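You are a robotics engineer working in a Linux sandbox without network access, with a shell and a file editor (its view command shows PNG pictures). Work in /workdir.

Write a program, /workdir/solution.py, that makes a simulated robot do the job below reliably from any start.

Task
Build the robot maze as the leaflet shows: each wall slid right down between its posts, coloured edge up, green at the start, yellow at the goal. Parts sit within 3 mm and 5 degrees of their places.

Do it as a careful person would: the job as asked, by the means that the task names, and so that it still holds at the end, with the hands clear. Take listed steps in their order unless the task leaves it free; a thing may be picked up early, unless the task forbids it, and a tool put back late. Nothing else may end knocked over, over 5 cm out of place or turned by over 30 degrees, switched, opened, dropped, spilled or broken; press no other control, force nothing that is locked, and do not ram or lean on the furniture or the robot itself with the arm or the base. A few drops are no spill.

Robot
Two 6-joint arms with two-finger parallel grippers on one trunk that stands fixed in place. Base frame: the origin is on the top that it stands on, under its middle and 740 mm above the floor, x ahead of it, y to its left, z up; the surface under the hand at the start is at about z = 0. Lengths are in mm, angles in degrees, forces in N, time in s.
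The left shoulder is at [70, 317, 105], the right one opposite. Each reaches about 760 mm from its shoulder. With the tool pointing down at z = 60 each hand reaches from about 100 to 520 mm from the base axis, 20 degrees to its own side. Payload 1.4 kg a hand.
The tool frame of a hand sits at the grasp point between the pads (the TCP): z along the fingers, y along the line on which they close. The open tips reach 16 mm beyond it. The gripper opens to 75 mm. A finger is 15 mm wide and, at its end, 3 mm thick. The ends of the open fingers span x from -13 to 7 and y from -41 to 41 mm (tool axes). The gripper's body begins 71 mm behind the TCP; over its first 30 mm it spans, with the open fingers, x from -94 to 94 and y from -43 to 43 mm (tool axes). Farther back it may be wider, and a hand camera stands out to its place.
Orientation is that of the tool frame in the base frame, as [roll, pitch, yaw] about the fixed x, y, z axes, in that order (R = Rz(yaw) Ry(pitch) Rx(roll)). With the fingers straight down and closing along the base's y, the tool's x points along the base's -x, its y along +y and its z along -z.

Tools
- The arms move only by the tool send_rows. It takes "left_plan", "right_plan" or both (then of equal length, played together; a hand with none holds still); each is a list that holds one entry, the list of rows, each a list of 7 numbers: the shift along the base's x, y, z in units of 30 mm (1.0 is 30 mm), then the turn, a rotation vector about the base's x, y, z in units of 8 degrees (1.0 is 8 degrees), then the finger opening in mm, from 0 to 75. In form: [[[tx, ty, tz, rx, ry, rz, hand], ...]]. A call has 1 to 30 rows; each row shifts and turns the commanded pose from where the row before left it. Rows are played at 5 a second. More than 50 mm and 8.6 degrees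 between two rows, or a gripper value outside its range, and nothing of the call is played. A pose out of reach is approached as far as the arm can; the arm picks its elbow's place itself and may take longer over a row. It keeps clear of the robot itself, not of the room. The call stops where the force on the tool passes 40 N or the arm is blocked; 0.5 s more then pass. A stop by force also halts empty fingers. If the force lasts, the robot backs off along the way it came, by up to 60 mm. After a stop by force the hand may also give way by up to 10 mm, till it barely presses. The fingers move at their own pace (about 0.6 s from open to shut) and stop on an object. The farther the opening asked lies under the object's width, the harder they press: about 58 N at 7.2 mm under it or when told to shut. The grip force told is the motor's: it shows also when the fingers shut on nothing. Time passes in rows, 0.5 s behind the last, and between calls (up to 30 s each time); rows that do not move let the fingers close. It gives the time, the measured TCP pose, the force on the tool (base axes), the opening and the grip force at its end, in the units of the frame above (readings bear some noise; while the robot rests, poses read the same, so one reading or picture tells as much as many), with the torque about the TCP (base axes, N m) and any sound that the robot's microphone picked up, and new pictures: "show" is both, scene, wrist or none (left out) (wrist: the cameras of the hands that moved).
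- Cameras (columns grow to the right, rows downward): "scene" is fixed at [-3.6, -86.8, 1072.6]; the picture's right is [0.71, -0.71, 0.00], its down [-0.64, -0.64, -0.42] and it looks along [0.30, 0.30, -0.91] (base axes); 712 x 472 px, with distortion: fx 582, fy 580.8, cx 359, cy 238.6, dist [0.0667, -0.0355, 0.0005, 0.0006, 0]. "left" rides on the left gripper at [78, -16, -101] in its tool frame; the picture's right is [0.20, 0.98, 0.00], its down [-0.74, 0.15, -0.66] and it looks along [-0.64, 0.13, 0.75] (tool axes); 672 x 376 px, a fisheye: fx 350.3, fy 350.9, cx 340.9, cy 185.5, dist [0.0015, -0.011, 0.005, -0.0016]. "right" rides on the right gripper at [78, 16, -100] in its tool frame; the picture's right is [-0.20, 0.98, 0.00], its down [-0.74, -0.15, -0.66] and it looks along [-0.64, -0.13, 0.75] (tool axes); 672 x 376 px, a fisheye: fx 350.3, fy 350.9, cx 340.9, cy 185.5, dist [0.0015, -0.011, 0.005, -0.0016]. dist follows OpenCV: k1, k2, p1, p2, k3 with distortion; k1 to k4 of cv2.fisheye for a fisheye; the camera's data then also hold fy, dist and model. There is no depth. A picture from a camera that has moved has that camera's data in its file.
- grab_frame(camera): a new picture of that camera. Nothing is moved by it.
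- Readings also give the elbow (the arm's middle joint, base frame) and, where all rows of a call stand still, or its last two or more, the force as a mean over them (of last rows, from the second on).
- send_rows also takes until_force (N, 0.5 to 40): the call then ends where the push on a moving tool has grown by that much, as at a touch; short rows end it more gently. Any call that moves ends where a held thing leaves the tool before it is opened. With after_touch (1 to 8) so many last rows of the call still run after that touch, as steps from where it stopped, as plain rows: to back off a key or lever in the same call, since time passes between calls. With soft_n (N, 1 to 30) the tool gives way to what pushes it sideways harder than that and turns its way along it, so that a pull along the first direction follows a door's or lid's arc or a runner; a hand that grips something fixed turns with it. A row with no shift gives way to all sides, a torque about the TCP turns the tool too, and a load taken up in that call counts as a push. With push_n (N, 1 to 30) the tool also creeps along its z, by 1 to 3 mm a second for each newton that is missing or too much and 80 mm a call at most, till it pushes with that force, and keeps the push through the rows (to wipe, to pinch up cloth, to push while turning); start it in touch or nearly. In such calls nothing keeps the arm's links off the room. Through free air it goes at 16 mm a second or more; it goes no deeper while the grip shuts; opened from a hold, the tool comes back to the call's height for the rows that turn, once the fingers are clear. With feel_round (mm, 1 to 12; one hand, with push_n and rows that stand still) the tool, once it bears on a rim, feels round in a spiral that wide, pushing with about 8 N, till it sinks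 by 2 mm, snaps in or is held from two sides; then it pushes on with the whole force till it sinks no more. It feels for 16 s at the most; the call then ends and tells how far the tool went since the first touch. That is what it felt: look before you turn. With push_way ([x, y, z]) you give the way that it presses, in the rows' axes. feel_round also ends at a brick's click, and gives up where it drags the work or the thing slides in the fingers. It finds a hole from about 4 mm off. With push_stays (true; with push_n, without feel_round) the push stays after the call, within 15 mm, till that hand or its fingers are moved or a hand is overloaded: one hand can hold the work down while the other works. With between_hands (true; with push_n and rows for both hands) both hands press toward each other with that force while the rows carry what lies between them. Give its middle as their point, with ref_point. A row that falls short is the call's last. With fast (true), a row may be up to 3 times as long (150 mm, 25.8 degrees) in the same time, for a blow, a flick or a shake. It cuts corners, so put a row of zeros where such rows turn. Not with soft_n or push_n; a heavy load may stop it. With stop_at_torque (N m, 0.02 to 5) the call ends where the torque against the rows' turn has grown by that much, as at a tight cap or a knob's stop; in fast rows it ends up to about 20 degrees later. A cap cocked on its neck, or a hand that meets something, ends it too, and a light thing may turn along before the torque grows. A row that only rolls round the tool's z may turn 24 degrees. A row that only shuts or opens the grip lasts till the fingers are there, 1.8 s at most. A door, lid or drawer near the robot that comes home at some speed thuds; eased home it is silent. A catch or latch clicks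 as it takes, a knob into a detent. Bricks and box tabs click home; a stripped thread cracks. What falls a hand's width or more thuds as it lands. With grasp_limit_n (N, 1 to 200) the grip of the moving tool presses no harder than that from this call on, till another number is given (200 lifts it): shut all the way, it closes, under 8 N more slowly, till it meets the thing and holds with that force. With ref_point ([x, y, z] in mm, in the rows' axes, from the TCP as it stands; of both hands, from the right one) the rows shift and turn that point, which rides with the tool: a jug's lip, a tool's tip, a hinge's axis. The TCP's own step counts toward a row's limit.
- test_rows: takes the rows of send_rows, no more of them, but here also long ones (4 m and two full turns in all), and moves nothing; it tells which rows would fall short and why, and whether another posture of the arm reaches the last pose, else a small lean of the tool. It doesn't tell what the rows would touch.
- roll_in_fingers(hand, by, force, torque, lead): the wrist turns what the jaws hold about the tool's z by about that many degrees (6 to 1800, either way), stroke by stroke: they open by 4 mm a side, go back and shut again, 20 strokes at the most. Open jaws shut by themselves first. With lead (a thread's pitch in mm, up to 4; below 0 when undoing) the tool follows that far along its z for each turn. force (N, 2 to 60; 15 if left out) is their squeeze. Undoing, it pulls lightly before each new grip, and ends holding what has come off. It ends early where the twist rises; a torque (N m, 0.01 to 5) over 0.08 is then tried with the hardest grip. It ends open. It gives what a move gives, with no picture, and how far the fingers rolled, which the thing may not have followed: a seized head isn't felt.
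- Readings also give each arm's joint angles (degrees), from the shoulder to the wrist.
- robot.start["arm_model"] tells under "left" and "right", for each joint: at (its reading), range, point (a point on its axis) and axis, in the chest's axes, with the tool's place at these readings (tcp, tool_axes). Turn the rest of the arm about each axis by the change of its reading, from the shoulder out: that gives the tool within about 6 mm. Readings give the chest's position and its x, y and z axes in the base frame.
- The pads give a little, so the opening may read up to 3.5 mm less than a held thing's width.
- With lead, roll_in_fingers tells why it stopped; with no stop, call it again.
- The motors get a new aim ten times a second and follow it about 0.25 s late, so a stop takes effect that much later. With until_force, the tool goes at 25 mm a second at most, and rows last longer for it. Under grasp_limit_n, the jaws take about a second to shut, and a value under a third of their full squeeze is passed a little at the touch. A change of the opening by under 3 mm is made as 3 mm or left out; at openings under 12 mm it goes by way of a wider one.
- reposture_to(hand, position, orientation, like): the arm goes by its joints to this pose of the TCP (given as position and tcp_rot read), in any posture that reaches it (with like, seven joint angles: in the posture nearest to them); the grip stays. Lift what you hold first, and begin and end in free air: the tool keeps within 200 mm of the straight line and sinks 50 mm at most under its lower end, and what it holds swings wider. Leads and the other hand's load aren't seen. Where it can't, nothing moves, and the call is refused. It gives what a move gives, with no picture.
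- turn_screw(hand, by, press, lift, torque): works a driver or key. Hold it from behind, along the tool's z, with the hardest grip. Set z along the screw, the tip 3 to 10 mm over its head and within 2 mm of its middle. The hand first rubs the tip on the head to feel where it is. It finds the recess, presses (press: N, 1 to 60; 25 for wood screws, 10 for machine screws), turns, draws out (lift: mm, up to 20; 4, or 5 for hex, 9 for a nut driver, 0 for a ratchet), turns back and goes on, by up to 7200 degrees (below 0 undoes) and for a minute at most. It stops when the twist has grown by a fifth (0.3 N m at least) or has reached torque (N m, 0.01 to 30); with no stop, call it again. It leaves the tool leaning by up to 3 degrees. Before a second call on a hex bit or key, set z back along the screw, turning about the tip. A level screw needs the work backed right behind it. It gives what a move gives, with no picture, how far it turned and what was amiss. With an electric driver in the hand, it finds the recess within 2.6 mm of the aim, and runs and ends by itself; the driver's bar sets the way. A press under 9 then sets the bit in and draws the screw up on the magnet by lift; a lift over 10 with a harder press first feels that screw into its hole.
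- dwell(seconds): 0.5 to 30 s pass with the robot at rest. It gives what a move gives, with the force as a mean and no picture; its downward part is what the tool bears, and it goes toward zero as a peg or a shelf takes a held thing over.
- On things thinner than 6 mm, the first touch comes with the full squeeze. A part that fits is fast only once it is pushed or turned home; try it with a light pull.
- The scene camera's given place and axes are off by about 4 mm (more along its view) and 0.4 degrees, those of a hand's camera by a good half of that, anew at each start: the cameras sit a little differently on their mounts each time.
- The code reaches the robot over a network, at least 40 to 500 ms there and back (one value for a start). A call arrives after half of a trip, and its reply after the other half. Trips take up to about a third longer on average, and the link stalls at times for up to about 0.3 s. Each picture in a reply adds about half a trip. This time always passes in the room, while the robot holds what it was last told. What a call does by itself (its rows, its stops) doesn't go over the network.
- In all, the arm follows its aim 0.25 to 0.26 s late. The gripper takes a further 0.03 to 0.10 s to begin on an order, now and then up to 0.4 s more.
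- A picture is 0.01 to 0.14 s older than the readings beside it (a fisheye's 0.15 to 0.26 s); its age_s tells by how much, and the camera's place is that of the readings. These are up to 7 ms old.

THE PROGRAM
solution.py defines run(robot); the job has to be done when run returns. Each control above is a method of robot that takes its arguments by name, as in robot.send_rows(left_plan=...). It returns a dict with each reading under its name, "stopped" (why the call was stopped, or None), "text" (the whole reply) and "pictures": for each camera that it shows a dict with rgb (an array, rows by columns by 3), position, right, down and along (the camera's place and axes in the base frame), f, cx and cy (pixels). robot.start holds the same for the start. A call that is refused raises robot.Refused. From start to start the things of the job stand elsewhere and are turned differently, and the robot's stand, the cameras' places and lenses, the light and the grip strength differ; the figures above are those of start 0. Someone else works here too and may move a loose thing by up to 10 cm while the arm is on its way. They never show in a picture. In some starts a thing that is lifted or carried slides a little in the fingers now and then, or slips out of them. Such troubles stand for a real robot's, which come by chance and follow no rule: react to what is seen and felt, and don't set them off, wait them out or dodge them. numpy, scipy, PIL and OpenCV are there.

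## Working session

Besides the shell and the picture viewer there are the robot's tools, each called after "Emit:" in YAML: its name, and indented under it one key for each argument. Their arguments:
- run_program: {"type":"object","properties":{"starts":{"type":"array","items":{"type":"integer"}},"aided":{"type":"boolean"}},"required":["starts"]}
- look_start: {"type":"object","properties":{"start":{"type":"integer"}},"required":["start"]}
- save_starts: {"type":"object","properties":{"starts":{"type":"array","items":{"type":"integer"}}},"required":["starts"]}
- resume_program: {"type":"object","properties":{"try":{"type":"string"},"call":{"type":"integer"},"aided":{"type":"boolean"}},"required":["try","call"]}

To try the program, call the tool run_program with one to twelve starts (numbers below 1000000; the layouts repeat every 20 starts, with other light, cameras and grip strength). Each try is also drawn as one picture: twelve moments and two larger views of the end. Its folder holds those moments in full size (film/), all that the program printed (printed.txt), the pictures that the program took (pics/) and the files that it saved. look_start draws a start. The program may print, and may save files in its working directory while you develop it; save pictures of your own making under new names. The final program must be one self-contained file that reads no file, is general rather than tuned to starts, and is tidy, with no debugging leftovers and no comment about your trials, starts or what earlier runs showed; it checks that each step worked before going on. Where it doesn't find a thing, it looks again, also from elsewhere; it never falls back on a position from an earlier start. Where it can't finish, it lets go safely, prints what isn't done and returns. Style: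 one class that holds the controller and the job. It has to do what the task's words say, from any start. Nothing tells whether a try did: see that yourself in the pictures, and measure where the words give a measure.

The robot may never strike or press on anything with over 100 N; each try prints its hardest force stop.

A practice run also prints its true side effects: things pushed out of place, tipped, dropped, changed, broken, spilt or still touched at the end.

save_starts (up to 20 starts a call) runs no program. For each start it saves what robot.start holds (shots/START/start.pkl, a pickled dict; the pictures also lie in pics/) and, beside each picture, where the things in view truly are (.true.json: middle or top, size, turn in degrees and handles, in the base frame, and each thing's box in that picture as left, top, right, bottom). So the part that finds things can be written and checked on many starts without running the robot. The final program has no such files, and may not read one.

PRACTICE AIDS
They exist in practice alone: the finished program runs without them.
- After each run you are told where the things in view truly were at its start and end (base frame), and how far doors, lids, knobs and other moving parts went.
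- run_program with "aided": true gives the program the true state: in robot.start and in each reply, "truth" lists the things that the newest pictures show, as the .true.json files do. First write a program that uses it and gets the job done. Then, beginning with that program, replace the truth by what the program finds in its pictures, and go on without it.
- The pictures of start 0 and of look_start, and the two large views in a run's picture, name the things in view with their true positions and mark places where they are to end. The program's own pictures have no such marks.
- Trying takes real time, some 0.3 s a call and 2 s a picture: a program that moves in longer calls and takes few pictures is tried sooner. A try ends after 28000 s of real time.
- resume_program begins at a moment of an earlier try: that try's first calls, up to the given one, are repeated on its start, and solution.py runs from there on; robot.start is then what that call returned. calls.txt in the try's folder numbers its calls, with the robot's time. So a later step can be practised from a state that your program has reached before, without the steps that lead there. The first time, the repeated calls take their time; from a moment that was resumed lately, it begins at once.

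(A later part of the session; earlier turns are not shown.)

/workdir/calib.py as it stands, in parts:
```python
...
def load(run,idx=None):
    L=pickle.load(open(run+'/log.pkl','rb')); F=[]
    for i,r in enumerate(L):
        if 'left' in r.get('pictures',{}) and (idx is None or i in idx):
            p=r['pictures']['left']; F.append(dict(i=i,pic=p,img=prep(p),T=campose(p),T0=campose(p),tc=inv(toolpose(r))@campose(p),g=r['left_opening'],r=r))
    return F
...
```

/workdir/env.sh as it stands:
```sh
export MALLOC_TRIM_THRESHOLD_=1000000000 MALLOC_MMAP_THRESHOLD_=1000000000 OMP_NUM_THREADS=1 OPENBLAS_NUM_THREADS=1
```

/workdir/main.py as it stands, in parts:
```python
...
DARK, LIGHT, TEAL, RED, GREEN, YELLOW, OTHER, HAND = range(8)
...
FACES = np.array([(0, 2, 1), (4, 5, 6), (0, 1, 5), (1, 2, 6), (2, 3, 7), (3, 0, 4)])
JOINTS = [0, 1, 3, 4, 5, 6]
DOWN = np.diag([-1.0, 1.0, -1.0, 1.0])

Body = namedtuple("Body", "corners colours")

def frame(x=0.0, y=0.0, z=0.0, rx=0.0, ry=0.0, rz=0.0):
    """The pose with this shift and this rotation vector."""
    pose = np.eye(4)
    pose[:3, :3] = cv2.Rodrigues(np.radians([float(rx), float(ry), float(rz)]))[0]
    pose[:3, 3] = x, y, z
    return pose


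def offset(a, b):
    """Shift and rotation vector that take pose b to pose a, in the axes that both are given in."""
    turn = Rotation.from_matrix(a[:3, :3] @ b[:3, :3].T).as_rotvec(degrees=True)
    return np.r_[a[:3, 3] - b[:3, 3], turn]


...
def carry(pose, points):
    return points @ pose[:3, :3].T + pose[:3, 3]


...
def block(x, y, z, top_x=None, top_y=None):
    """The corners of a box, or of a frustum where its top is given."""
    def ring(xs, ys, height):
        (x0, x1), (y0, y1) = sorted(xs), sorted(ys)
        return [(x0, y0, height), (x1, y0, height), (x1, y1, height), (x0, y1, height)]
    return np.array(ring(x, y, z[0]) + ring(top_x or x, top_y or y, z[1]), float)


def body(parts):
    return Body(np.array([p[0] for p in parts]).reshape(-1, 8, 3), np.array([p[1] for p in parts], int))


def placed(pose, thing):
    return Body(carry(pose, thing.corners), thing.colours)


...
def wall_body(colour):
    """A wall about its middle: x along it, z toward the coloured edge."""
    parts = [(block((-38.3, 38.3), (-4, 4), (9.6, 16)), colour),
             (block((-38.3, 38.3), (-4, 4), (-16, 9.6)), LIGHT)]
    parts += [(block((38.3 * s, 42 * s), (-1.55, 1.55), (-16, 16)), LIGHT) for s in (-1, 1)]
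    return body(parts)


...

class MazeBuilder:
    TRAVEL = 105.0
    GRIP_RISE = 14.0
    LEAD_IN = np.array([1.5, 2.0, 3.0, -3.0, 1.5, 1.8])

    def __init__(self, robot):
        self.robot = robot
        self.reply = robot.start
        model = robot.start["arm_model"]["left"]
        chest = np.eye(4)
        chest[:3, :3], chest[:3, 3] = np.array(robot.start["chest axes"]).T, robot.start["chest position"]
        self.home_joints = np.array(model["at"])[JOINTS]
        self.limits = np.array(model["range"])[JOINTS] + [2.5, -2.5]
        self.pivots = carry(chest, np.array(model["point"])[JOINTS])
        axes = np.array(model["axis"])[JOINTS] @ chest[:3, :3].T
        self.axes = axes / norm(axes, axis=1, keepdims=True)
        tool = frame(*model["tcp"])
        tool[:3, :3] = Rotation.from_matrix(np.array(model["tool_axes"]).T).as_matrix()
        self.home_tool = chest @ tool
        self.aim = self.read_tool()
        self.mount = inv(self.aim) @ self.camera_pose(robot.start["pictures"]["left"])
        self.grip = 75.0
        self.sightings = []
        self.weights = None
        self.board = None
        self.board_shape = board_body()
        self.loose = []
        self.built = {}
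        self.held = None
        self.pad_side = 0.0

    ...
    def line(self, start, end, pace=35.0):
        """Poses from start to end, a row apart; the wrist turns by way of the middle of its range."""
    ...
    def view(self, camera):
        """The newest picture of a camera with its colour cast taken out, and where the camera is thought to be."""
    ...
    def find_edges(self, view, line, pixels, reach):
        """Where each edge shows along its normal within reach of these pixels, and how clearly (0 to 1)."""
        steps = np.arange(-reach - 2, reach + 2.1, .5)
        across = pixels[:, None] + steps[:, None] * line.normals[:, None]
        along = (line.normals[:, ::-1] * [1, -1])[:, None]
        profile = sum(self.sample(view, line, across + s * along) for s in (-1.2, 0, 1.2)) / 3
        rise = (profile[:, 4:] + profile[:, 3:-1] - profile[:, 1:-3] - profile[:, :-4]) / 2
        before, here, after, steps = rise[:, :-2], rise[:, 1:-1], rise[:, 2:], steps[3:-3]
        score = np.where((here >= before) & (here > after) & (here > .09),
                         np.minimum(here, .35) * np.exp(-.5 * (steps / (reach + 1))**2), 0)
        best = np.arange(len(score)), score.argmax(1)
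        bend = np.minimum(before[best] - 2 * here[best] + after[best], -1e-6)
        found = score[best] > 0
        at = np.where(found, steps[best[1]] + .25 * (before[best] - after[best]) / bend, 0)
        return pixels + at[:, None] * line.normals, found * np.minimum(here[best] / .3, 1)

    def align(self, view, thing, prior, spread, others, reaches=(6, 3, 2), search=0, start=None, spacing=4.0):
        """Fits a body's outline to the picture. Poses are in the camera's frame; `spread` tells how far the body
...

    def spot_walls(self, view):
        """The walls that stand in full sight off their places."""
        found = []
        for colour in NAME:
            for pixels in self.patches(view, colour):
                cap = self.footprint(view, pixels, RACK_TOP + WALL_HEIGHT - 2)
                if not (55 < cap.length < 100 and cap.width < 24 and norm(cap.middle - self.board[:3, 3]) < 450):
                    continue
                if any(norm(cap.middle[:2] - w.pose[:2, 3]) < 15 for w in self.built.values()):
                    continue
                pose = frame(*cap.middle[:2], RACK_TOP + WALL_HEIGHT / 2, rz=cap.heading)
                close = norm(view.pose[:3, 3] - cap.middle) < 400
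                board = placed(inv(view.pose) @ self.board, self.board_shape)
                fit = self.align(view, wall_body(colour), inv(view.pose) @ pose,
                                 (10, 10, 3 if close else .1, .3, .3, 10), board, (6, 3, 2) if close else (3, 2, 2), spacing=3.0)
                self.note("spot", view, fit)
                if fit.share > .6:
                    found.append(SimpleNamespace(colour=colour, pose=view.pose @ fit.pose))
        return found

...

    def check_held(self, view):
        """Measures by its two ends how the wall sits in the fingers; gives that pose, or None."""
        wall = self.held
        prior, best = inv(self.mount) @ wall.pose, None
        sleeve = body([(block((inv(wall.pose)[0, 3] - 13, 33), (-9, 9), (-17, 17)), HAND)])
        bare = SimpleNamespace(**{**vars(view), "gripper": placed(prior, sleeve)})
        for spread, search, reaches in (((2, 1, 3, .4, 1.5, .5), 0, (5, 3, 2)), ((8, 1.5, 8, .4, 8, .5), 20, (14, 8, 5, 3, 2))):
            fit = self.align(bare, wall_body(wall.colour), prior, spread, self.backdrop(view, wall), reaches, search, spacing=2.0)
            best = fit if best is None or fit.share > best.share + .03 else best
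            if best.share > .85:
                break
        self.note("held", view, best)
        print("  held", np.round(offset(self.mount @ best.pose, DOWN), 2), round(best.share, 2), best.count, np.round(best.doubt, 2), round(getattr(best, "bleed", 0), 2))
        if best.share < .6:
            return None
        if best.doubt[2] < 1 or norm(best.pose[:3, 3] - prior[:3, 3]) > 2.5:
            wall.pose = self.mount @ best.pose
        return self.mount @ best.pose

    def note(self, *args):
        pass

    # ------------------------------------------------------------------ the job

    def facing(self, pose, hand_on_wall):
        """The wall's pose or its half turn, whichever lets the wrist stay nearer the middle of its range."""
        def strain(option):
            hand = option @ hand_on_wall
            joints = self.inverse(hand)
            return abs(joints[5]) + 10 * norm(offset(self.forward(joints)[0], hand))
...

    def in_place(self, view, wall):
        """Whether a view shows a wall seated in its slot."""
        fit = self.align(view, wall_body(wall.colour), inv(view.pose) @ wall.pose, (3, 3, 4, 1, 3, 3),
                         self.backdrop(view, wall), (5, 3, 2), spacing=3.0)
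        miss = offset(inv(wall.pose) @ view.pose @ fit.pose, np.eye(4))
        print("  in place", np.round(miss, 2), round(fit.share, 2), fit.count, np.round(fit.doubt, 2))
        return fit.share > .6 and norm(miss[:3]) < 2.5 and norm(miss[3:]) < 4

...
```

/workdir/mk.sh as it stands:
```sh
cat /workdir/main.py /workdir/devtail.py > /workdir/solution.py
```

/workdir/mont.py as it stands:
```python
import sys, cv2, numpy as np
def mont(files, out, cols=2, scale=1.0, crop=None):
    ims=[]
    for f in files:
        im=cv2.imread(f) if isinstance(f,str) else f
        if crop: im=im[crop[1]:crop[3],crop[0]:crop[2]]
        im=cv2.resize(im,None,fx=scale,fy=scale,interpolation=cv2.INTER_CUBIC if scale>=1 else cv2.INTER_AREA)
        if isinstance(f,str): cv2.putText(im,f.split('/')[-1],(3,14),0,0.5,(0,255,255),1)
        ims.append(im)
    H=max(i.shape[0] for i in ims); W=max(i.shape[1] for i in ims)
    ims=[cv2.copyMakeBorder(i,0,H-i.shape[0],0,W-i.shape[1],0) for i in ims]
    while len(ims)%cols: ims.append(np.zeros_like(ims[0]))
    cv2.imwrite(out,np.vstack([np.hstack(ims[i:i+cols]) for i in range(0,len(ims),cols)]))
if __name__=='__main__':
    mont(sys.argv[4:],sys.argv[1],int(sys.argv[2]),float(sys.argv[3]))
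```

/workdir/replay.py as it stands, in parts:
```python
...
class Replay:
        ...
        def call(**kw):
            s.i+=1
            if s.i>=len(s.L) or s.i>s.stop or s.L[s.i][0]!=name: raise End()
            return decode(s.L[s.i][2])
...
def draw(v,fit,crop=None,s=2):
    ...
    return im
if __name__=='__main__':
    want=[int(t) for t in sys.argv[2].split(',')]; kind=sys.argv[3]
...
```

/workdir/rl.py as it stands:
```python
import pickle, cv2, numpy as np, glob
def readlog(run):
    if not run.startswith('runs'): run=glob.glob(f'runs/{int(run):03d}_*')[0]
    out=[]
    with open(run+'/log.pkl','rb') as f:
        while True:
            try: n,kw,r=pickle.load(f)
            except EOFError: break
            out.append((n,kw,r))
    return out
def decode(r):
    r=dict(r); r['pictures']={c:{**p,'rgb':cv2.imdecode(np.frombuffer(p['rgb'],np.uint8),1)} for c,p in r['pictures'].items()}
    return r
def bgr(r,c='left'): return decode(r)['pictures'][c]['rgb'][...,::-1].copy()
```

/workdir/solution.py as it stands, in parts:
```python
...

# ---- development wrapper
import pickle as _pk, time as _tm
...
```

View /workdir/tmp/a.png

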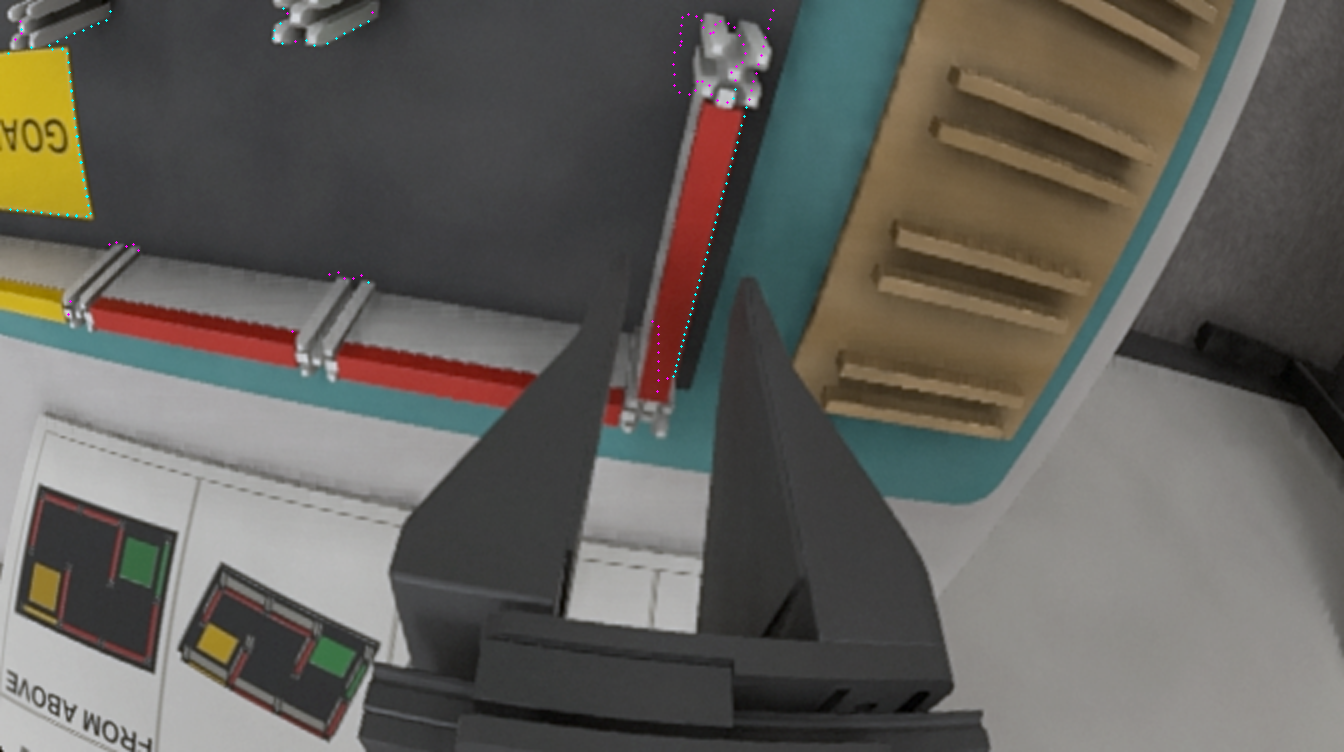

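```bash
cd /workdir && source env.sh && cat > cases.py <<'E'
"""Replays a run with its own solution.py and records the state at each perception call."""
import sys, os, io, copy, pickle, importlib.util, contextlib
from rl import *
from replay import Replay, End, draw
from mont import mont
import main as M
np.set_printoptions(suppress=True,linewidth=200,precision=2)
NAMES=('locate','check_held','refit','spot_walls','in_place')
def cases(run):
    f='tmp/cases_'+run.split('/')[-1]+'.pkl'
    if os.path.exists(f): return pickle.load(open(f,'rb'))
    src=open(run+'/solution.py').read().split('# ---- development wrapper')[0]
    src=src.replace('Body = namedtuple("Body", "corners colours")','from main import Body')
    ns={}; exec(src,ns)
    r=Replay(run); b=ns['MazeBuilder'](r); out=[]
    for n in NAMES:
        if not hasattr(b,n): continue
        def wrap(n,fn):
            def g(view,*a,**k):
                st={k:v for k,v in vars(b).items() if k not in NAMES+('robot','reply','board_shape','note')}
                vv={k:v for k,v in vars(view).items() if k in('pose','located')}
                cam=getattr(view,'camera','left' if len(view.gripper.colours) else 'scene')
                out.append((r.i,n,cam,pickle.dumps((st,vv,a)),{k:v for k,v in b.reply.items() if k!='pictures'}))
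                return fn(view,*a,**k)
            return g
        setattr(b,n,wrap(n,getattr(b,n)))
    with contextlib.redirect_stdout(io.StringIO()):
        try: b.run()
        except End: pass
    pickle.dump(out,open(f,'wb')); return out
def each(run,name,calls=None):
    C=cases(run); r=Replay(run); b=M.MazeBuilder(r)
    for i,n,cam,blob,rep in C:
        if n!=name or calls and i not in calls: continue
        st,vv,a=pickle.loads(blob); vars(b).update(st)
        j=i
        while cam not in (r.L[j][2].get('pictures') or {}): j-=1
        b.reply={**rep,'pictures':decode(r.L[j][2])['pictures']}
        v=b.view(cam); vars(v).update(vv)
        yield i,b,v,a
if __name__=='__main__':
    run,name=sys.argv[1:3]
    calls=[int(t) for t in sys.argv[3].split(',')] if len(sys.argv)>3 and sys.argv[3] else None
    crop=eval(sys.argv[4]) if len(sys.argv)>4 else None; sc=float(sys.argv[5]) if len(sys.argv)>5 else 2
    ims=[]
    for i,b,v,a in each(run,name,calls):
        b.note=lambda k,v,f: ims.append(draw(v,f,crop,sc)) if calls else None
        print(i,end=' '); getattr(b,name)(v,*a)
    if ims: mont(ims,'tmp/a.png',int(sys.argv[6]) if len(sys.argv)>6 else 1,1)
E
(python cases.py runs/006_start3 check_held 9,11,14,16 "(280,0,440,290)" 3 4; python cases.py runs/006_start3 check_held | head -60 ) & (python cases.py runs/006_start0 check_held | tail -22 > tmp/o2.txt) ; wait; cat tmp/o2.txt
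```

```text
9   held [-1.05  0.1  15.85 -0.01  0.16  0.22] 0.84 81 [0.81 0.25 1.1  0.39 0.67 0.32] 0.14
11   held [-0.61 -0.37 16.52  0.2  -3.3   0.06] 0.85 128 [0.44 0.22 1.75 0.22 0.52 0.28] -0.22
14   held [-0.96 -0.56 17.89  0.16 -5.73  0.27] 0.78 97 [0.53 0.24 2.11 0.27 1.05 0.31] -0.28
16   held [-0.84 -0.65 16.12  0.48 -6.6   0.4 ] 0.9 99 [0.6  0.26 2.   0.27 1.1  0.32] 0.34
9   held [-1.05  0.1  15.85 -0.01  0.16  0.22] 0.84 81 [0.81 0.25 1.1  0.39 0.67 0.32] 0.14
11   held [-0.61 -0.37 16.52  0.2  -3.3   0.06] 0.85 128 [0.44 0.22 1.75 0.22 0.52 0.28] -0.22
12   held [-0.45 -0.53 17.32  0.27 -4.98  0.12] 0.87 130 [0.41 0.21 1.73 0.23 0.53 0.17] -0.14
13   held [-0.31 -0.5  16.76  0.21 -5.21 -0.05] 0.88 138 [0.4  0.21 1.75 0.22 0.58 0.18] -0.15
14   held [-0.96 -0.56 17.89  0.16 -5.73  0.27] 0.78 97 [0.53 0.24 2.11 0.27 1.05 0.31] -0.28
16   held [-0.84 -0.65 16.12  0.48 -6.6   0.4 ] 0.9 99 [0.6  0.26 2.   0.27 1.1  0.32] 0.34
17   held [ 0.62 -1.06 13.43  0.42 -6.91  0.34] 0.87 94 [1.3  0.36 3.29 0.32 3.51 0.41] -0.04
18   held [-0.43 -0.41 20.58  0.89 -3.48  0.19] 0.89 101 [0.82 0.22 1.26 0.26 0.84 0.31] 0.47
22   held [-2.46 -0.19 23.02  0.95 -5.68  0.5 ] 0.89 131 [0.21 0.14 0.49 0.18 0.33 0.26] 0.23
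23   held [-2.44 -0.18 22.94  0.94 -5.61  0.46] 0.91 126 [0.32 0.15 0.63 0.19 0.45 0.26] 0.32
24   held [-2.52 -0.14 23.04  0.97 -5.75  0.47] 0.89 131 [0.22 0.14 0.52 0.19 0.35 0.26] 0.3
25   held [-2.43 -0.15 22.93  0.9  -5.58  0.43] 0.89 126 [0.27 0.15 0.57 0.19 0.4  0.26] 0.27
26   held [-2.21 -0.17 22.68  1.03 -5.22  0.52] 0.87 116 [0.59 0.18 1.01 0.23 0.73 0.28] 0.54
28   held [-3.17  0.21 23.96  0.78 -5.92  0.43] 0.87 87 [0.7  0.27 1.22 0.38 0.85 0.33] 0.96
29   held [ -2.86  -0.56  16.57   0.86 -12.77   0.79] 0.85 123 [0.42 0.28 2.11 0.26 1.01 0.28] 0.64
30   held [ -3.08  -0.63  16.29   0.9  -13.83   0.94] 0.85 123 [0.39 0.29 2.12 0.27 1.01 0.28] 0.64
34   held [ -3.24  -0.65  18.16   0.72 -13.36   1.09] 0.88 134 [0.39 0.26 2.03 0.25 1.04 0.23] 0.01
35   held [ -3.16  -0.5   18.31   0.78 -12.79   0.79] 0.86 132 [0.42 0.26 2.03 0.26 1.06 0.24] 0.14
36   held [ -3.24  -0.52  18.77   0.68 -12.3    0.79] 0.82 105 [0.46 0.27 2.35 0.29 1.1  0.29] -0.05
40   held [ -3.07  -0.46  18.05   0.79 -12.29   0.66] 0.88 135 [0.43 0.25 1.98 0.25 1.05 0.22] 0.11
41   held [ -2.94  -0.61  17.97   0.67 -12.06   0.9 ] 0.85 132 [0.41 0.25 1.98 0.25 1.01 0.23] 0.05
42   held [ -2.57  -0.46  18.03   0.71 -10.83   0.52] 0.82 126 [0.44 0.25 1.96 0.25 1.04 0.26] 0.19
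43   held [ -2.15  -0.53  17.55   0.79 -10.07   0.61] 0.81 120 [0.5  0.27 2.04 0.26 1.08 0.29] 0.36
45   held [-3.28 -0.06 23.35  1.12 -8.33  0.7 ] 0.92 122 [0.56 0.2  1.06 0.24 0.84 0.3 ] 0.79
46   held [ -2.54  -0.48  18.09   0.81 -12.31   0.72] 0.86 124 [0.44 0.28 2.12 0.26 1.04 0.25] 0.56
47   held [ -2.86  -0.51  17.75   0.91 -14.73   0.73] 0.87 118 [0.5  0.28 2.16 0.27 1.35 0.29] 0.57
51   held [ -2.65  -0.52  18.98   0.72 -13.3    0.62] 0.83 133 [0.42 0.33 2.78 0.29 1.32 0.27] 0.07
52   held [ -3.44  -0.09  23.13   1.02 -11.03   0.44] 0.92 141 [0.24 0.14 0.62 0.19 0.51 0.26] 0.35
53   held [ -3.57   0.01  23.29   1.08 -11.12   0.33] 0.89 131 [0.45 0.18 0.97 0.22 0.85 0.28] 0.43
54   held [ -3.3   -0.02  22.93   1.18 -10.61   0.42] 0.87 131 [0.46 0.18 0.97 0.22 0.82 0.28] 0.69
56   held [ -4.23   0.29  23.96   0.73 -12.13   0.46] 0.92 105 [0.46 0.24 1.04 0.4  0.91 0.3 ] 1.08
65   held [-1.79  0.26 14.7  -0.08 -0.57  0.08] 0.91 90 [0.77 0.24 1.04 0.39 0.64 0.3 ] -0.86
66   held [-1.99  0.08 14.98  0.63 -0.56  0.3 ] 0.91 137 [0.25 0.14 0.43 0.18 0.27 0.25] -0.6
67   held [-1.91  0.06 14.88  0.7  -0.35  0.24] 0.9 131 [0.29 0.15 0.47 0.18 0.3  0.26] -0.48
68   held [-1.74  0.04 14.7   0.73 -0.15  0.13] 0.9 113 [0.55 0.17 0.75 0.22 0.48 0.29] -0.4
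70   held [-1.54 -0.01 14.52  0.67  0.09  0.1 ] 0.88 84 [0.92 0.21 1.16 0.27 0.7  0.32] -0.19
78   held [-1.68  0.28 12.5  -0.04 -0.98 -0.17] 0.9 93 [0.72 0.24 0.97 0.39 0.61 0.32] -0.81
79   held [-1.86 -0.21 12.75  0.13 -0.86  0.46] 0.94 142 [0.24 0.13 0.44 0.17 0.26 0.22] -0.61
80   held [-1.89 -0.3  12.8   0.21 -0.83  0.66] 0.93 141 [0.24 0.11 0.43 0.17 0.26 0.19] -0.54
81   held [-1.85 -0.32 12.73  0.18 -0.86  0.66] 0.93 137 [0.26 0.12 0.46 0.17 0.28 0.19] -0.62
82   held [-1.86 -0.33 12.73  0.22 -0.87  0.68] 0.94 139 [0.25 0.12 0.45 0.17 0.27 0.19] -0.63
83   held [-1.48 -0.39 12.33  0.09 -0.68  0.55] 0.91 108 [0.47 0.13 0.67 0.23 0.46 0.22] -0.83
85   held [-1.29 -0.07 12.11  0.55  0.03  0.2 ] 0.86 95 [0.87 0.2  1.1  0.26 0.66 0.29] 0.11
93   held [-0.66  0.07 12.87  0.02 -0.47  0.05] 0.88 92 [0.76 0.24 1.02 0.39 0.63 0.31] -0.53
94   held [-0.9  -0.26 12.99  0.42 -0.73  0.47] 0.9 142 [0.25 0.13 0.42 0.16 0.27 0.22] -0.38
95   held [-1.01 -0.34 13.15  0.42 -0.79  0.68] 0.91 144 [0.24 0.11 0.4  0.17 0.26 0.18] -0.33
96   held [-0.64 -0.22 12.56  0.58 -0.42  0.33] 0.91 128 [0.43 0.14 0.61 0.19 0.41 0.26] -0.11
98   held [-0.08 -0.34 12.03  0.57  0.29  0.51] 0.85 99 [0.86 0.19 1.08 0.26 0.66 0.29] 0.18
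106   held [-0.43  0.01 14.78 -0.08 -0.99  0.12] 0.94 96 [0.71 0.21 0.99 0.39 0.63 0.26] -1.01
107   held [ 0.   -0.31 14.22 -0.06 -0.48  0.24] 0.94 141 [0.25 0.11 0.45 0.18 0.3  0.18] -0.91
108   held [-0.03 -0.31 14.31 -0.02 -0.41  0.27] 0.93 149 [0.24 0.1  0.41 0.18 0.27 0.18] -0.77
109   held [ 0.   -0.35 14.23  0.02 -0.4   0.3 ] 0.89 140 [0.26 0.11 0.43 0.18 0.28 0.18] -0.79
110   held [-0.03 -0.34 14.3   0.   -0.42  0.3 ] 0.91 146 [0.25 0.11 0.42 0.18 0.28 0.18] -0.8
111   held [ 0.24 -0.41 13.92  0.07 -0.17  0.28] 0.86 113 [0.46 0.11 0.65 0.22 0.46 0.19] -0.79
113   held [ 0.56 -0.18 13.66  0.45  0.67  0.1 ] 0.88 98 [0.87 0.19 1.11 0.26 0.67 0.29] -0.01
121   held [-0.19 -0.01 18.25 -0.02 -1.59 -0.1 ] 0.94 79 [1.02 0.4  3.13 0.4  1.64 0.36] -0.4
122   held [-0.62  0.03 19.71  0.47 -0.97  0.27] 0.89 136 [0.25 0.14 0.48 0.17 0.29 0.25] -0.15
123   held [ 0.42 -0.36 15.79  0.16 -2.12  0.25] 0.84 134 [0.45 0.22 1.72 0.21 0.53 0.27] -0.46
124   held [-0.7   0.04 19.96  0.54 -1.01  0.3 ] 0.9 129 [0.28 0.15 0.52 0.18 0.31 0.28] -0.15
125   held [-0.57 -0.04 19.82  0.53 -0.84  0.37] 0.89 128 [0.31 0.15 0.55 0.18 0.34 0.26] -0.13
98   held [ 1.2   1.11 10.41  0.79 -1.43  0.2 ] 0.83 140 [0.45 0.26 1.6  0.23 0.54 0.26] -0.5
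99   held [ 1.25  1.12 10.54  0.74 -1.28  0.2 ] 0.85 145 [0.45 0.25 1.59 0.22 0.53 0.26] -0.54
100   held [ 1.15  1.17 10.42  0.78 -1.57  0.16] 0.81 123 [0.49 0.27 1.7  0.24 0.83 0.29] -0.37
102   held [ 0.95  1.46 13.75  0.84  0.66  0.23] 0.88 104 [0.84 0.21 1.09 0.26 0.67 0.3 ] -0.09
103   held [ 0.49  1.56 14.52  0.89  0.38  0.3 ] 0.86 101 [0.83 0.22 1.09 0.26 0.67 0.3 ] 0.01
112   held [-0.02  1.33 14.17 -0.   -0.23  0.47] 0.82 90 [0.85 0.23 1.15 0.39 0.7  0.25] -0.91
113   held [-0.46  1.54 15.99  0.7  -1.56  0.15] 0.88 134 [0.3  0.17 0.84 0.18 0.36 0.24] -0.5
114   held [ 0.23  1.3  13.51  0.52 -2.35  0.05] 0.84 134 [0.45 0.26 1.68 0.22 0.52 0.27] -0.77
115   held [-0.54  1.65 16.16  0.83 -1.6  -0.  ] 0.82 117 [0.48 0.19 0.98 0.21 0.56 0.28] -0.41
117   held [-0.45  1.66 16.89  0.75 -0.81  0.11] 0.84 97 [0.83 0.23 1.16 0.26 0.73 0.32] -0.21
125   held [ 0.64  1.55 13.67  0.01 -0.24  0.3 ] 0.83 96 [0.81 0.23 1.11 0.39 0.68 0.26] -0.92
126   held [ 0.29  1.58 13.62  1.05 -0.65  0.27] 0.89 142 [0.26 0.13 0.55 0.18 0.3  0.2 ] -0.48
127   held [ 0.42  1.6  13.62  1.11 -0.36  0.21] 0.83 138 [0.29 0.14 0.47 0.17 0.31 0.24] -0.39
128   held [ 0.42  1.62 13.75  1.22 -0.13  0.18] 0.84 126 [0.48 0.16 0.69 0.2  0.45 0.26] -0.2
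130   held [ 1.13  1.61 12.91  1.15  0.49 -0.01] 0.86 105 [0.85 0.23 1.09 0.26 0.66 0.31] -0.02
138   held [ 0.2   1.64 12.27  0.02 -0.27  0.27] 0.82 94 [0.83 0.25 1.12 0.39 0.67 0.27] -0.75
139   held [-0.27  1.72 12.64  0.92 -0.63  0.24] 0.85 140 [0.27 0.15 0.48 0.18 0.3  0.26] -0.47
140   held [-0.13  1.76 12.52  0.99 -0.5   0.1 ] 0.85 131 [0.33 0.15 0.53 0.18 0.33 0.27] -0.36
141   held [-0.09  1.75 12.44  0.96 -0.5   0.06] 0.85 133 [0.33 0.15 0.52 0.17 0.33 0.26] -0.39
142   held [-0.22  1.78 12.6   1.   -0.6   0.09] 0.85 136 [0.31 0.15 0.51 0.18 0.32 0.26] -0.41
143   held [ 0.17  1.79 12.19  1.04 -0.16 -0.12] 0.85 118 [0.55 0.18 0.76 0.21 0.48 0.3 ] -0.22
145   held [ 0.85  1.58 11.25  0.86  0.38  0.03] 0.85 105 [0.86 0.21 1.08 0.26 0.66 0.28] -0.11
```

View /workdir/tmp/a.png

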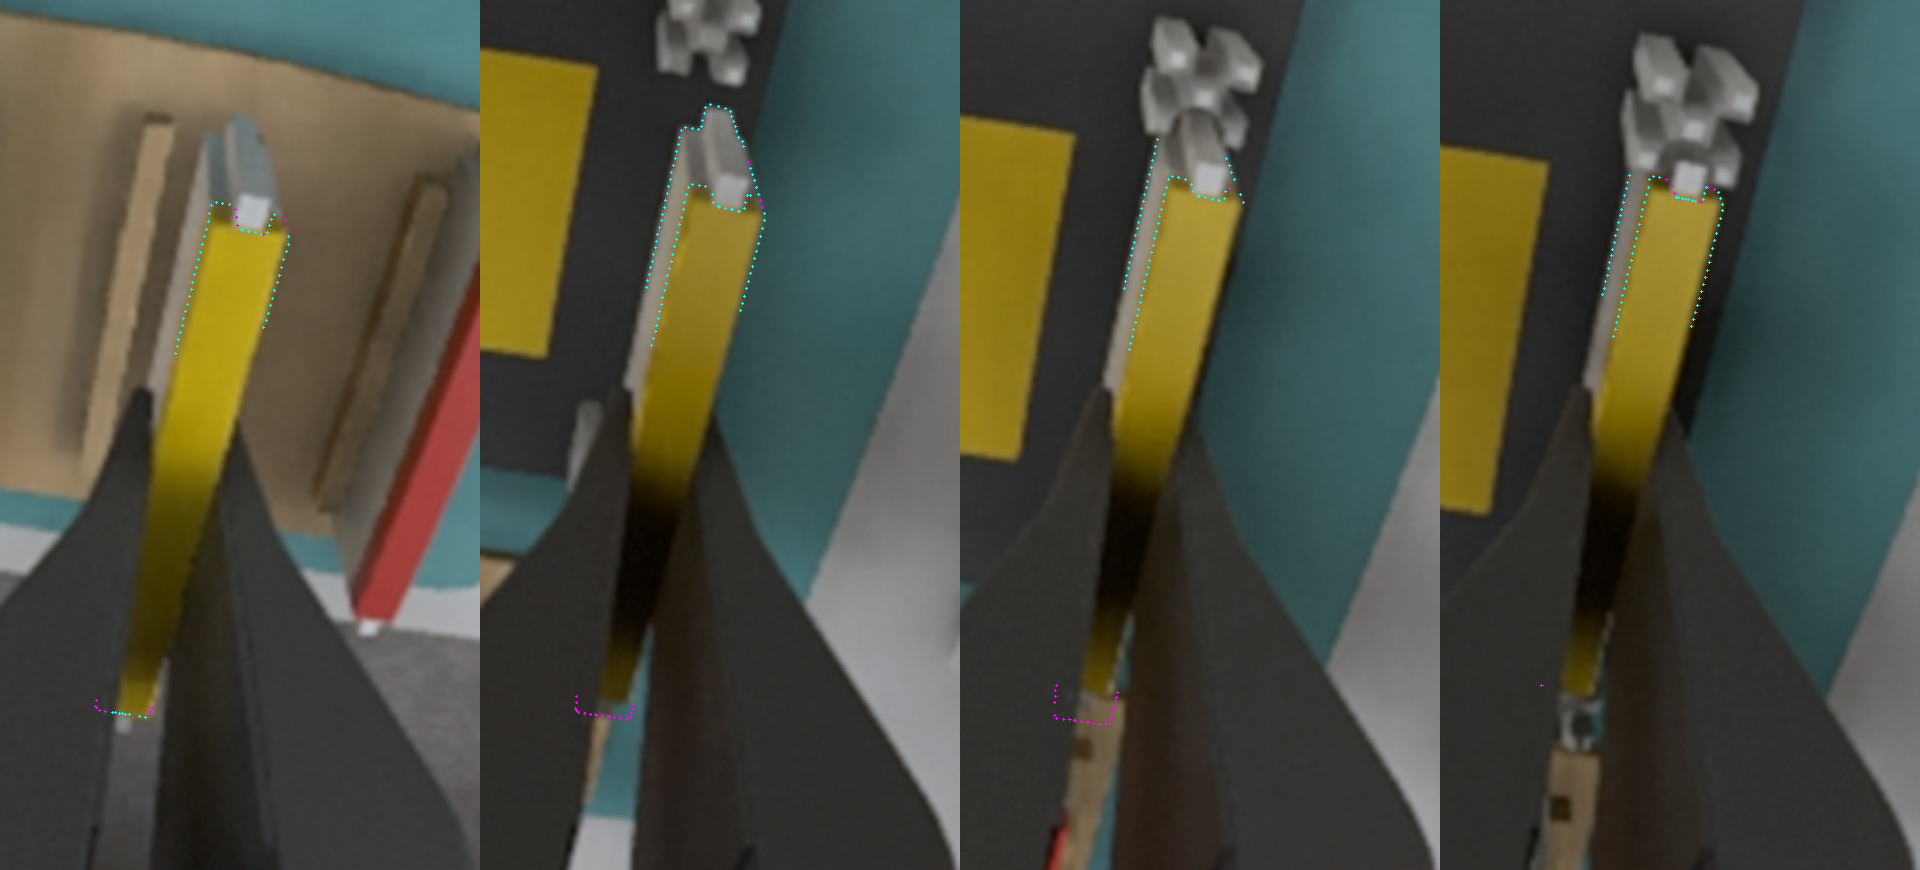

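```bash
cd /workdir && source env.sh && python - <<'E'
s=open('main.py').read()
def rep(a,b):
    global s
    assert s.count(a)==1,(s.count(a),a)
    s=s.replace(a,b)
rep('''        return pixels + at[:, None] * line.normals, found''','''        ends = (pixels[:, None] + (at[:, None] + [-1.5, 1.5])[..., None] * line.normals[:, None]).astype(np.float32)
        first, second = cv2.remap(view.layers, ends[..., 0], ends[..., 1], cv2.INTER_LINEAR)[..., 3].T + .03
        at = at + KB * (line.mix[:, 3] == 0) * (second - first) / (second + first)
        return pixels + at[:, None] * line.normals, found''')
rep("JOINTS = [","KB = 1.1\nJOINTS = [")
a=s.index("    def check_held(self"); b=s.index("    def note(self")
s=s[:a]+'''    def check_held(self, view):
        """Measures by its two ends how the wall sits in the fingers; gives that pose, or None."""
        wall, backdrop = self.held, self.backdrop(view, self.held)
        prior = inv(self.mount) @ wall.pose
        sleeve = body([(block((inv(wall.pose)[0, 3] - 13, 33), (-9, 9), (-17, 17)), HAND)])

        def fitted(start, spread, reaches, search=0):
            bare = SimpleNamespace(**{**vars(view), "gripper": placed(start, sleeve)})
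            fit = self.align(bare, wall_body(wall.colour), prior, spread, backdrop, reaches, search, start, 2.0)
            fit.whole = fit.count > 0 and np.sum(fit.good & (carry(inv(fit.pose), fit.line.points)[:, 0] > 38)) >= 2
            fit.merit = fit.share + .15 * fit.whole
            return fit

        best = fitted(prior, (2, 1, 3, .4, 1.5, .5), (5, 3, 2))
        if not best.whole or best.share < .8:
            slid = (10, 1, 10, .4, 10, .5)
            rough = max((fitted(prior @ frame(ry=tilt), slid, (8, 5, 3), 30) for tilt in (0, -10, 10)), key=lambda f: f.share).pose
            sight = inv(prior)[:3, :3] @ carry(rough, np.array([-38.3, 0, 16])) * [1, 0, 1]
            fits = [fitted(rough @ frame(*(depth * sight / norm(sight))), slid, (5, 3, 2)) for depth in range(-6, 13, 3)]
            best = max([best, *fits], key=lambda f: f.merit - .003 * norm(offset(f.pose, prior)))
        self.note("held", view, best)
        print("  held", np.round(offset(self.mount @ best.pose, DOWN), 2), round(best.share, 2), best.count, best.whole, np.round(best.doubt, 2), round(getattr(best, "bleed", 0), 2))
        if best.share < .6:
            return None
        if best.doubt[2] < 1 or norm(best.pose[:3, 3] - prior[:3, 3]) > 2.5:
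            wall.pose = self.mount @ best.pose
        return self.mount @ best.pose

'''+s[b:]
open('main.py','w').write(s)
E
(python cases.py runs/006_start3 check_held | head -75 ) & (python cases.py runs/006_start0 check_held | tail -22 > tmp/o2.txt) ; wait; cat tmp/o2.txt
```

```text
9   held [-1.11  0.07 15.88 -0.02 -0.03  0.21] 0.87 84 True [0.81 0.25 1.1  0.39 0.68 0.31] 0.11
11   held [-1.8  -0.09 20.42  0.38 -2.68  0.27] 0.95 137 True [0.25 0.15 0.49 0.17 0.31 0.26] 0.06
12   held [-1.95 -0.27 22.71  0.49 -3.85  0.62] 0.93 138 True [0.27 0.12 0.55 0.18 0.36 0.2 ] 0.16
13   held [-1.79 -0.31 22.45  0.43 -3.73  0.62] 0.92 146 True [0.29 0.11 0.57 0.18 0.38 0.17] 0.11
14   held [-1.59 -0.1  22.27  0.7  -3.06  0.23] 0.89 115 True [0.56 0.18 0.92 0.21 0.64 0.31] 0.53
16   held [ -0.85  -1.    12.25   0.25 -10.35   0.56] 0.97 114 False [0.7  0.33 2.83 0.31 1.76 0.32] 0.11
17   held [-0.45 -0.45 20.51  0.75 -3.59  0.29] 0.9 103 True [0.8  0.21 1.24 0.26 0.83 0.31] 0.31
18   held [-0.42 -0.46 20.52  0.78 -3.7   0.24] 0.89 102 True [0.82 0.21 1.27 0.26 0.85 0.3 ] 0.38
22   held [-2.4  -0.25 22.89  0.82 -5.83  0.5 ] 0.9 133 True [0.21 0.13 0.5  0.18 0.33 0.24] 0.18
23   held [-2.38 -0.27 22.79  0.8  -5.78  0.55] 0.91 129 True [0.31 0.14 0.63 0.19 0.45 0.24] 0.25
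24   held [-2.46 -0.2  22.93  0.85 -5.92  0.49] 0.9 132 True [0.22 0.14 0.53 0.18 0.35 0.24] 0.25
25   held [-2.39 -0.2  22.84  0.79 -5.77  0.44] 0.9 129 True [0.26 0.14 0.56 0.19 0.4  0.25] 0.22
26   held [-2.25 -0.18 22.7   0.97 -5.41  0.49] 0.87 116 True [0.58 0.18 1.01 0.23 0.73 0.28] 0.55
28   held [-3.22  0.2  23.99  0.72 -6.21  0.41] 0.88 85 True [0.69 0.27 1.21 0.39 0.86 0.33] 0.88
29   held [ -2.47  -0.72  15.29   0.66 -13.35   0.8 ] 0.99 121 False [0.53 0.36 2.97 0.32 1.42 0.29] 0.45
30   held [ -2.5   -0.81  14.9    0.67 -13.98   0.9 ] 0.99 126 False [0.49 0.36 2.95 0.32 1.38 0.28] 0.41
34   held [-2.83 -0.37 23.13  0.71 -7.43  0.83] 0.93 131 True [0.27 0.13 0.61 0.19 0.44 0.22] 0.11
35   held [-2.99 -0.22 23.41  0.82 -7.49  0.64] 0.93 129 True [0.48 0.16 0.93 0.22 0.72 0.26] 0.23
36   held [-3.96 -0.2  24.57  0.62 -8.9   0.75] 0.95 105 True [0.71 0.19 1.36 0.27 1.21 0.26] -0.19
40   held [-2.46 -0.36 22.75  0.68 -6.33  0.69] 0.93 131 True [0.45 0.14 0.84 0.2  0.64 0.24] 0.13
41   held [-2.62 -0.39 22.99  0.65 -6.55  0.82] 0.93 129 True [0.29 0.12 0.62 0.19 0.44 0.21] 0.14
42   held [-2.42 -0.37 22.61  0.67 -6.32  0.73] 0.93 129 True [0.47 0.14 0.88 0.21 0.66 0.23] 0.23
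43   held [-2.96 -0.27 23.32  0.61 -7.34  0.63] 0.89 103 True [0.69 0.19 1.24 0.27 1.05 0.29] -0.02
45   held [-3.41 -0.06 23.49  1.06 -8.67  0.67] 0.92 122 True [0.55 0.2  1.06 0.23 0.84 0.3 ] 0.73
46   held [-3.41 -0.11 23.59  0.95 -9.12  0.74] 0.92 119 True [0.69 0.22 1.36 0.26 1.15 0.3 ] 0.71
47   held [-0.71 -0.72 19.72  0.51 -7.94  0.63] 0.92 118 True [1.09 0.23 1.93 0.29 1.51 0.29] 0.21
51   held [ -3.48  -0.3   23.1    0.83 -11.37   0.8 ] 0.87 139 True [0.33 0.13 0.78 0.2  0.69 0.22] 0.23
52   held [ -3.86  -0.08  23.63   0.98 -11.97   0.57] 0.89 140 True [0.3  0.15 0.7  0.2  0.62 0.26] 0.35
53   held [ -3.6   -0.03  23.3    0.97 -11.4    0.34] 0.88 130 True [0.45 0.18 0.96 0.22 0.85 0.28] 0.39
54   held [ -3.33  -0.08  22.96   1.08 -10.81   0.47] 0.87 131 True [0.46 0.18 0.97 0.22 0.83 0.27] 0.63
56   held [ -4.16   0.19  23.79   0.72 -12.35   0.5 ] 0.92 107 True [0.46 0.24 1.04 0.4  0.92 0.3 ] 0.96
65   held [-1.64  0.16 14.48 -0.08 -0.65  0.14] 0.93 88 True [0.78 0.23 1.05 0.39 0.65 0.29] -0.77
66   held [-1.91  0.01 14.82  0.5  -0.76  0.33] 0.96 143 True [0.24 0.13 0.42 0.18 0.27 0.23] -0.6
67   held [-1.82  0.03 14.7   0.59 -0.55  0.21] 0.93 135 True [0.29 0.15 0.47 0.18 0.3  0.25] -0.44
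68   held [-1.69 -0.01 14.58  0.63 -0.35  0.13] 0.93 118 True [0.55 0.16 0.75 0.21 0.48 0.27] -0.37
70   held [-1.6  -0.02 14.51  0.61 -0.21  0.08] 0.88 85 True [0.93 0.22 1.2  0.27 0.72 0.32] -0.18
78   held [-1.74  0.33 12.5  -0.05 -1.23 -0.29] 0.91 92 True [0.72 0.25 0.98 0.39 0.62 0.33] -0.66
79   held [-1.82 -0.23 12.66  0.05 -1.    0.44] 0.94 142 True [0.24 0.12 0.43 0.16 0.26 0.2 ] -0.47
80   held [-1.83 -0.28 12.68  0.13 -0.96  0.55] 0.93 140 True [0.24 0.11 0.42 0.17 0.26 0.18] -0.4
81   held [-1.79 -0.3  12.6   0.11 -0.99  0.57] 0.93 138 True [0.26 0.11 0.45 0.17 0.27 0.18] -0.47
82   held [-1.82 -0.3  12.63  0.15 -1.01  0.58] 0.94 139 True [0.25 0.11 0.44 0.17 0.27 0.18] -0.47
83   held [-1.48 -0.36 12.27  0.11 -0.8   0.49] 0.91 108 True [0.46 0.13 0.66 0.22 0.46 0.21] -0.61
85   held [-1.44 -0.08 12.23  0.47 -0.33  0.2 ] 0.86 94 True [0.88 0.2  1.11 0.26 0.67 0.3 ] 0.13
93   held [-0.69  0.06 12.8  -0.   -0.73  0.01] 0.88 92 True [0.75 0.23 1.01 0.39 0.63 0.31] -0.42
94   held [-0.87 -0.29 12.91  0.35 -0.87  0.48] 0.92 144 True [0.25 0.12 0.43 0.16 0.27 0.2 ] -0.29
95   held [-0.98 -0.32 13.09  0.37 -0.92  0.6 ] 0.92 144 True [0.24 0.1  0.4  0.16 0.26 0.17] -0.23
96   held [-0.6  -0.23 12.51  0.51 -0.53  0.3 ] 0.91 128 True [0.43 0.14 0.6  0.19 0.41 0.25] -0.04
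98   held [-0.28 -0.31 12.21  0.51 -0.09  0.47] 0.85 99 True [0.86 0.19 1.1  0.26 0.67 0.28] 0.17
106   held [-0.45 -0.03 14.77 -0.08 -1.13  0.21] 0.94 97 True [0.72 0.19 1.01 0.39 0.65 0.23] -0.79
107   held [-0.01 -0.29 14.21 -0.06 -0.58  0.21] 0.95 142 True [0.25 0.11 0.45 0.18 0.3  0.18] -0.66
108   held [-0.03 -0.3  14.31 -0.02 -0.5   0.24] 0.93 149 True [0.24 0.1  0.41 0.18 0.27 0.17] -0.54
109   held [ 0.01 -0.33 14.2   0.   -0.48  0.27] 0.9 142 True [0.26 0.11 0.43 0.18 0.28 0.18] -0.57
110   held [-0.04 -0.32 14.28 -0.01 -0.51  0.27] 0.91 146 True [0.25 0.1  0.42 0.18 0.28 0.18] -0.57
111   held [ 0.2  -0.38 13.96  0.09 -0.28  0.25] 0.86 113 True [0.46 0.11 0.65 0.22 0.46 0.19] -0.55
113   held [ 0.45 -0.17 13.76  0.39  0.35  0.05] 0.89 99 True [0.89 0.2  1.14 0.26 0.69 0.29] 0.03
121   held [ 0.36 -0.05 18.43 -0.03 -0.51 -0.25] 0.85 86 True [0.75 0.25 1.1  0.39 0.7  0.33] -0.36
122   held [-0.54 -0.07 19.56  0.3  -1.14  0.34] 0.93 142 True [0.25 0.13 0.48 0.17 0.29 0.23] -0.14
123   held [-0.61 -0.16 19.75  0.28 -1.19  0.57] 0.93 148 True [0.26 0.12 0.5  0.17 0.3  0.2 ] -0.16
124   held [-0.61 -0.11 19.76  0.36 -1.21  0.47] 0.93 136 True [0.27 0.13 0.51 0.18 0.31 0.24] -0.16
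125   held [-0.51 -0.1  19.65  0.39 -1.05  0.38] 0.92 134 True [0.28 0.14 0.52 0.18 0.32 0.24] -0.11
126   held [-0.69 -0.07 19.86  0.43 -1.24  0.42] 0.91 137 True [0.25 0.14 0.49 0.18 0.3  0.24] -0.1
127   held [-0.67 -0.11 19.88  0.43 -1.19  0.49] 0.91 136 True [0.26 0.13 0.5  0.17 0.31 0.23] -0.09
128   held [-0.36 -0.13 19.43  0.46 -0.97  0.38] 0.91 120 True [0.48 0.15 0.73 0.2  0.48 0.26] -0.14
130   held [ 0.1  -0.31 18.81  0.25 -0.54  0.57] 0.91 98 True [0.9  0.18 1.23 0.25 0.77 0.25] -0.07
138   held [ 1.4  -0.21 13.55 -0.01 -0.6   0.27] 0.92 102 True [0.71 0.2  1.   0.39 0.64 0.24] -0.5
139   held [ 0.97 -0.13 13.98  0.81 -1.06  0.4 ] 0.91 155 True [0.22 0.12 0.41 0.17 0.26 0.21] -0.47
140   held [ 1.   -0.08 13.83  0.91 -1.17  0.27] 0.89 150 True [0.23 0.14 0.41 0.17 0.27 0.25] -0.56
141   held [ 0.93 -0.15 14.05  0.91 -1.09  0.45] 0.88 147 True [0.24 0.13 0.47 0.16 0.28 0.23] -0.5
142   held [ 1.07 -0.05 13.8   0.96 -0.92  0.07] 0.88 128 True [0.43 0.16 0.64 0.19 0.43 0.29] -0.37
144   held [ 0.7  -0.05 14.28  0.88 -1.13  0.2 ] 0.88 109 True [0.83 0.2  1.14 0.25 0.72 0.27] -0.21
152   held [ 0.01 -0.1  14.24 -0.1  -1.    0.27] 0.93 99 True [0.72 0.2  1.01 0.39 0.65 0.22] -0.9
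154   held [-0.21 -0.03 14.54  0.38 -0.7   0.22] 0.92 144 True [0.23 0.14 0.44 0.17 0.27 0.25] -0.11
155   held [-0.15 -0.06 14.58  0.38 -0.52  0.25] 0.88 143 True [0.25 0.14 0.42 0.17 0.28 0.25] -0.12
156   held [-0.19 -0.09 14.59  0.43 -0.59  0.31] 0.87 140 True [0.24 0.14 0.42 0.17 0.27 0.25] -0.13
157   held [-0.   -0.04 14.39  0.57 -0.31  0.13] 0.86 125 True [0.46 0.16 0.65 0.19 0.43 0.28] 0.04
98   held [ 0.12  1.54 14.6   1.05 -0.21  0.27] 0.89 139 True [0.34 0.18 0.9  0.19 0.38 0.26] -0.1
99   held [ 0.16  1.56 14.72  1.   -0.13  0.26] 0.9 141 True [0.34 0.17 0.83 0.18 0.37 0.26] -0.14
100   held [ 0.48  1.65 14.5   1.03  0.34 -0.04] 0.88 133 True [0.5  0.16 0.74 0.2  0.48 0.27] -0.03
102   held [ 0.83  1.45 13.89  0.74  0.37  0.21] 0.89 107 True [0.84 0.21 1.1  0.25 0.68 0.29] -0.09
103   held [ 0.35  1.55 14.65  0.8   0.06  0.3 ] 0.86 101 True [0.84 0.22 1.1  0.26 0.68 0.3 ] 0.03
112   held [ 0.01  1.32 14.04 -0.   -0.39  0.41] 0.84 92 True [0.86 0.23 1.16 0.39 0.71 0.24] -0.74
113   held [-0.48  1.53 16.19  0.59 -1.62  0.14] 0.89 136 True [0.3  0.16 0.8  0.18 0.35 0.23] -0.44
114   held [-0.81  1.66 17.21  0.71 -1.51  0.16] 0.85 138 True [0.32 0.18 0.87 0.19 0.37 0.26] -0.41
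115   held [-0.55  1.63 16.32  0.72 -1.66 -0.02] 0.84 118 True [0.48 0.19 0.95 0.21 0.55 0.28] -0.37
117   held [-0.58  1.67 16.98  0.67 -1.15  0.06] 0.83 95 True [0.83 0.22 1.17 0.26 0.74 0.32] -0.15
125   held [ 0.65  1.53 13.55  0.01 -0.38  0.27] 0.87 99 True [0.81 0.23 1.1  0.39 0.68 0.25] -0.77
126   held [ 0.33  1.54 13.57  0.91 -0.77  0.26] 0.92 147 True [0.26 0.13 0.55 0.18 0.3  0.2 ] -0.41
127   held [ 0.43  1.57 13.61  0.98 -0.47  0.18] 0.85 141 True [0.29 0.13 0.48 0.17 0.31 0.22] -0.31
128   held [ 0.55  1.55 13.57  1.06 -0.2   0.2 ] 0.83 125 True [0.5  0.16 0.7  0.2  0.46 0.25] -0.16
130   held [ 0.99  1.6  13.05  1.04  0.2  -0.02] 0.86 102 True [0.85 0.23 1.1  0.26 0.68 0.31] 0.05
138   held [ 0.18  1.59 12.16  0.02 -0.45  0.25] 0.87 100 True [0.82 0.24 1.11 0.39 0.67 0.26] -0.61
139   held [-0.2   1.63 12.46  0.77 -0.8   0.29] 0.91 148 True [0.27 0.14 0.47 0.18 0.3  0.24] -0.43
140   held [-0.15  1.73 12.44  0.85 -0.7   0.06] 0.87 134 True [0.33 0.15 0.52 0.18 0.33 0.27] -0.29
141   held [-0.06  1.71 12.3   0.82 -0.67  0.05] 0.88 138 True [0.32 0.15 0.52 0.17 0.33 0.26] -0.33
142   held [-0.17  1.73 12.45  0.86 -0.78  0.07] 0.86 138 True [0.31 0.15 0.51 0.18 0.32 0.26] -0.34
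143   held [ 0.22  1.68 12.02  0.88 -0.34 -0.02] 0.85 120 True [0.54 0.17 0.75 0.21 0.48 0.28] -0.18
145   held [ 0.73  1.56 11.35  0.75  0.13  0.03] 0.84 103 True [0.86 0.21 1.1  0.26 0.67 0.29] -0.05Exception ignored on flushing sys.stdout:
BrokenPipeError: [Errno 32] Broken pipe
```

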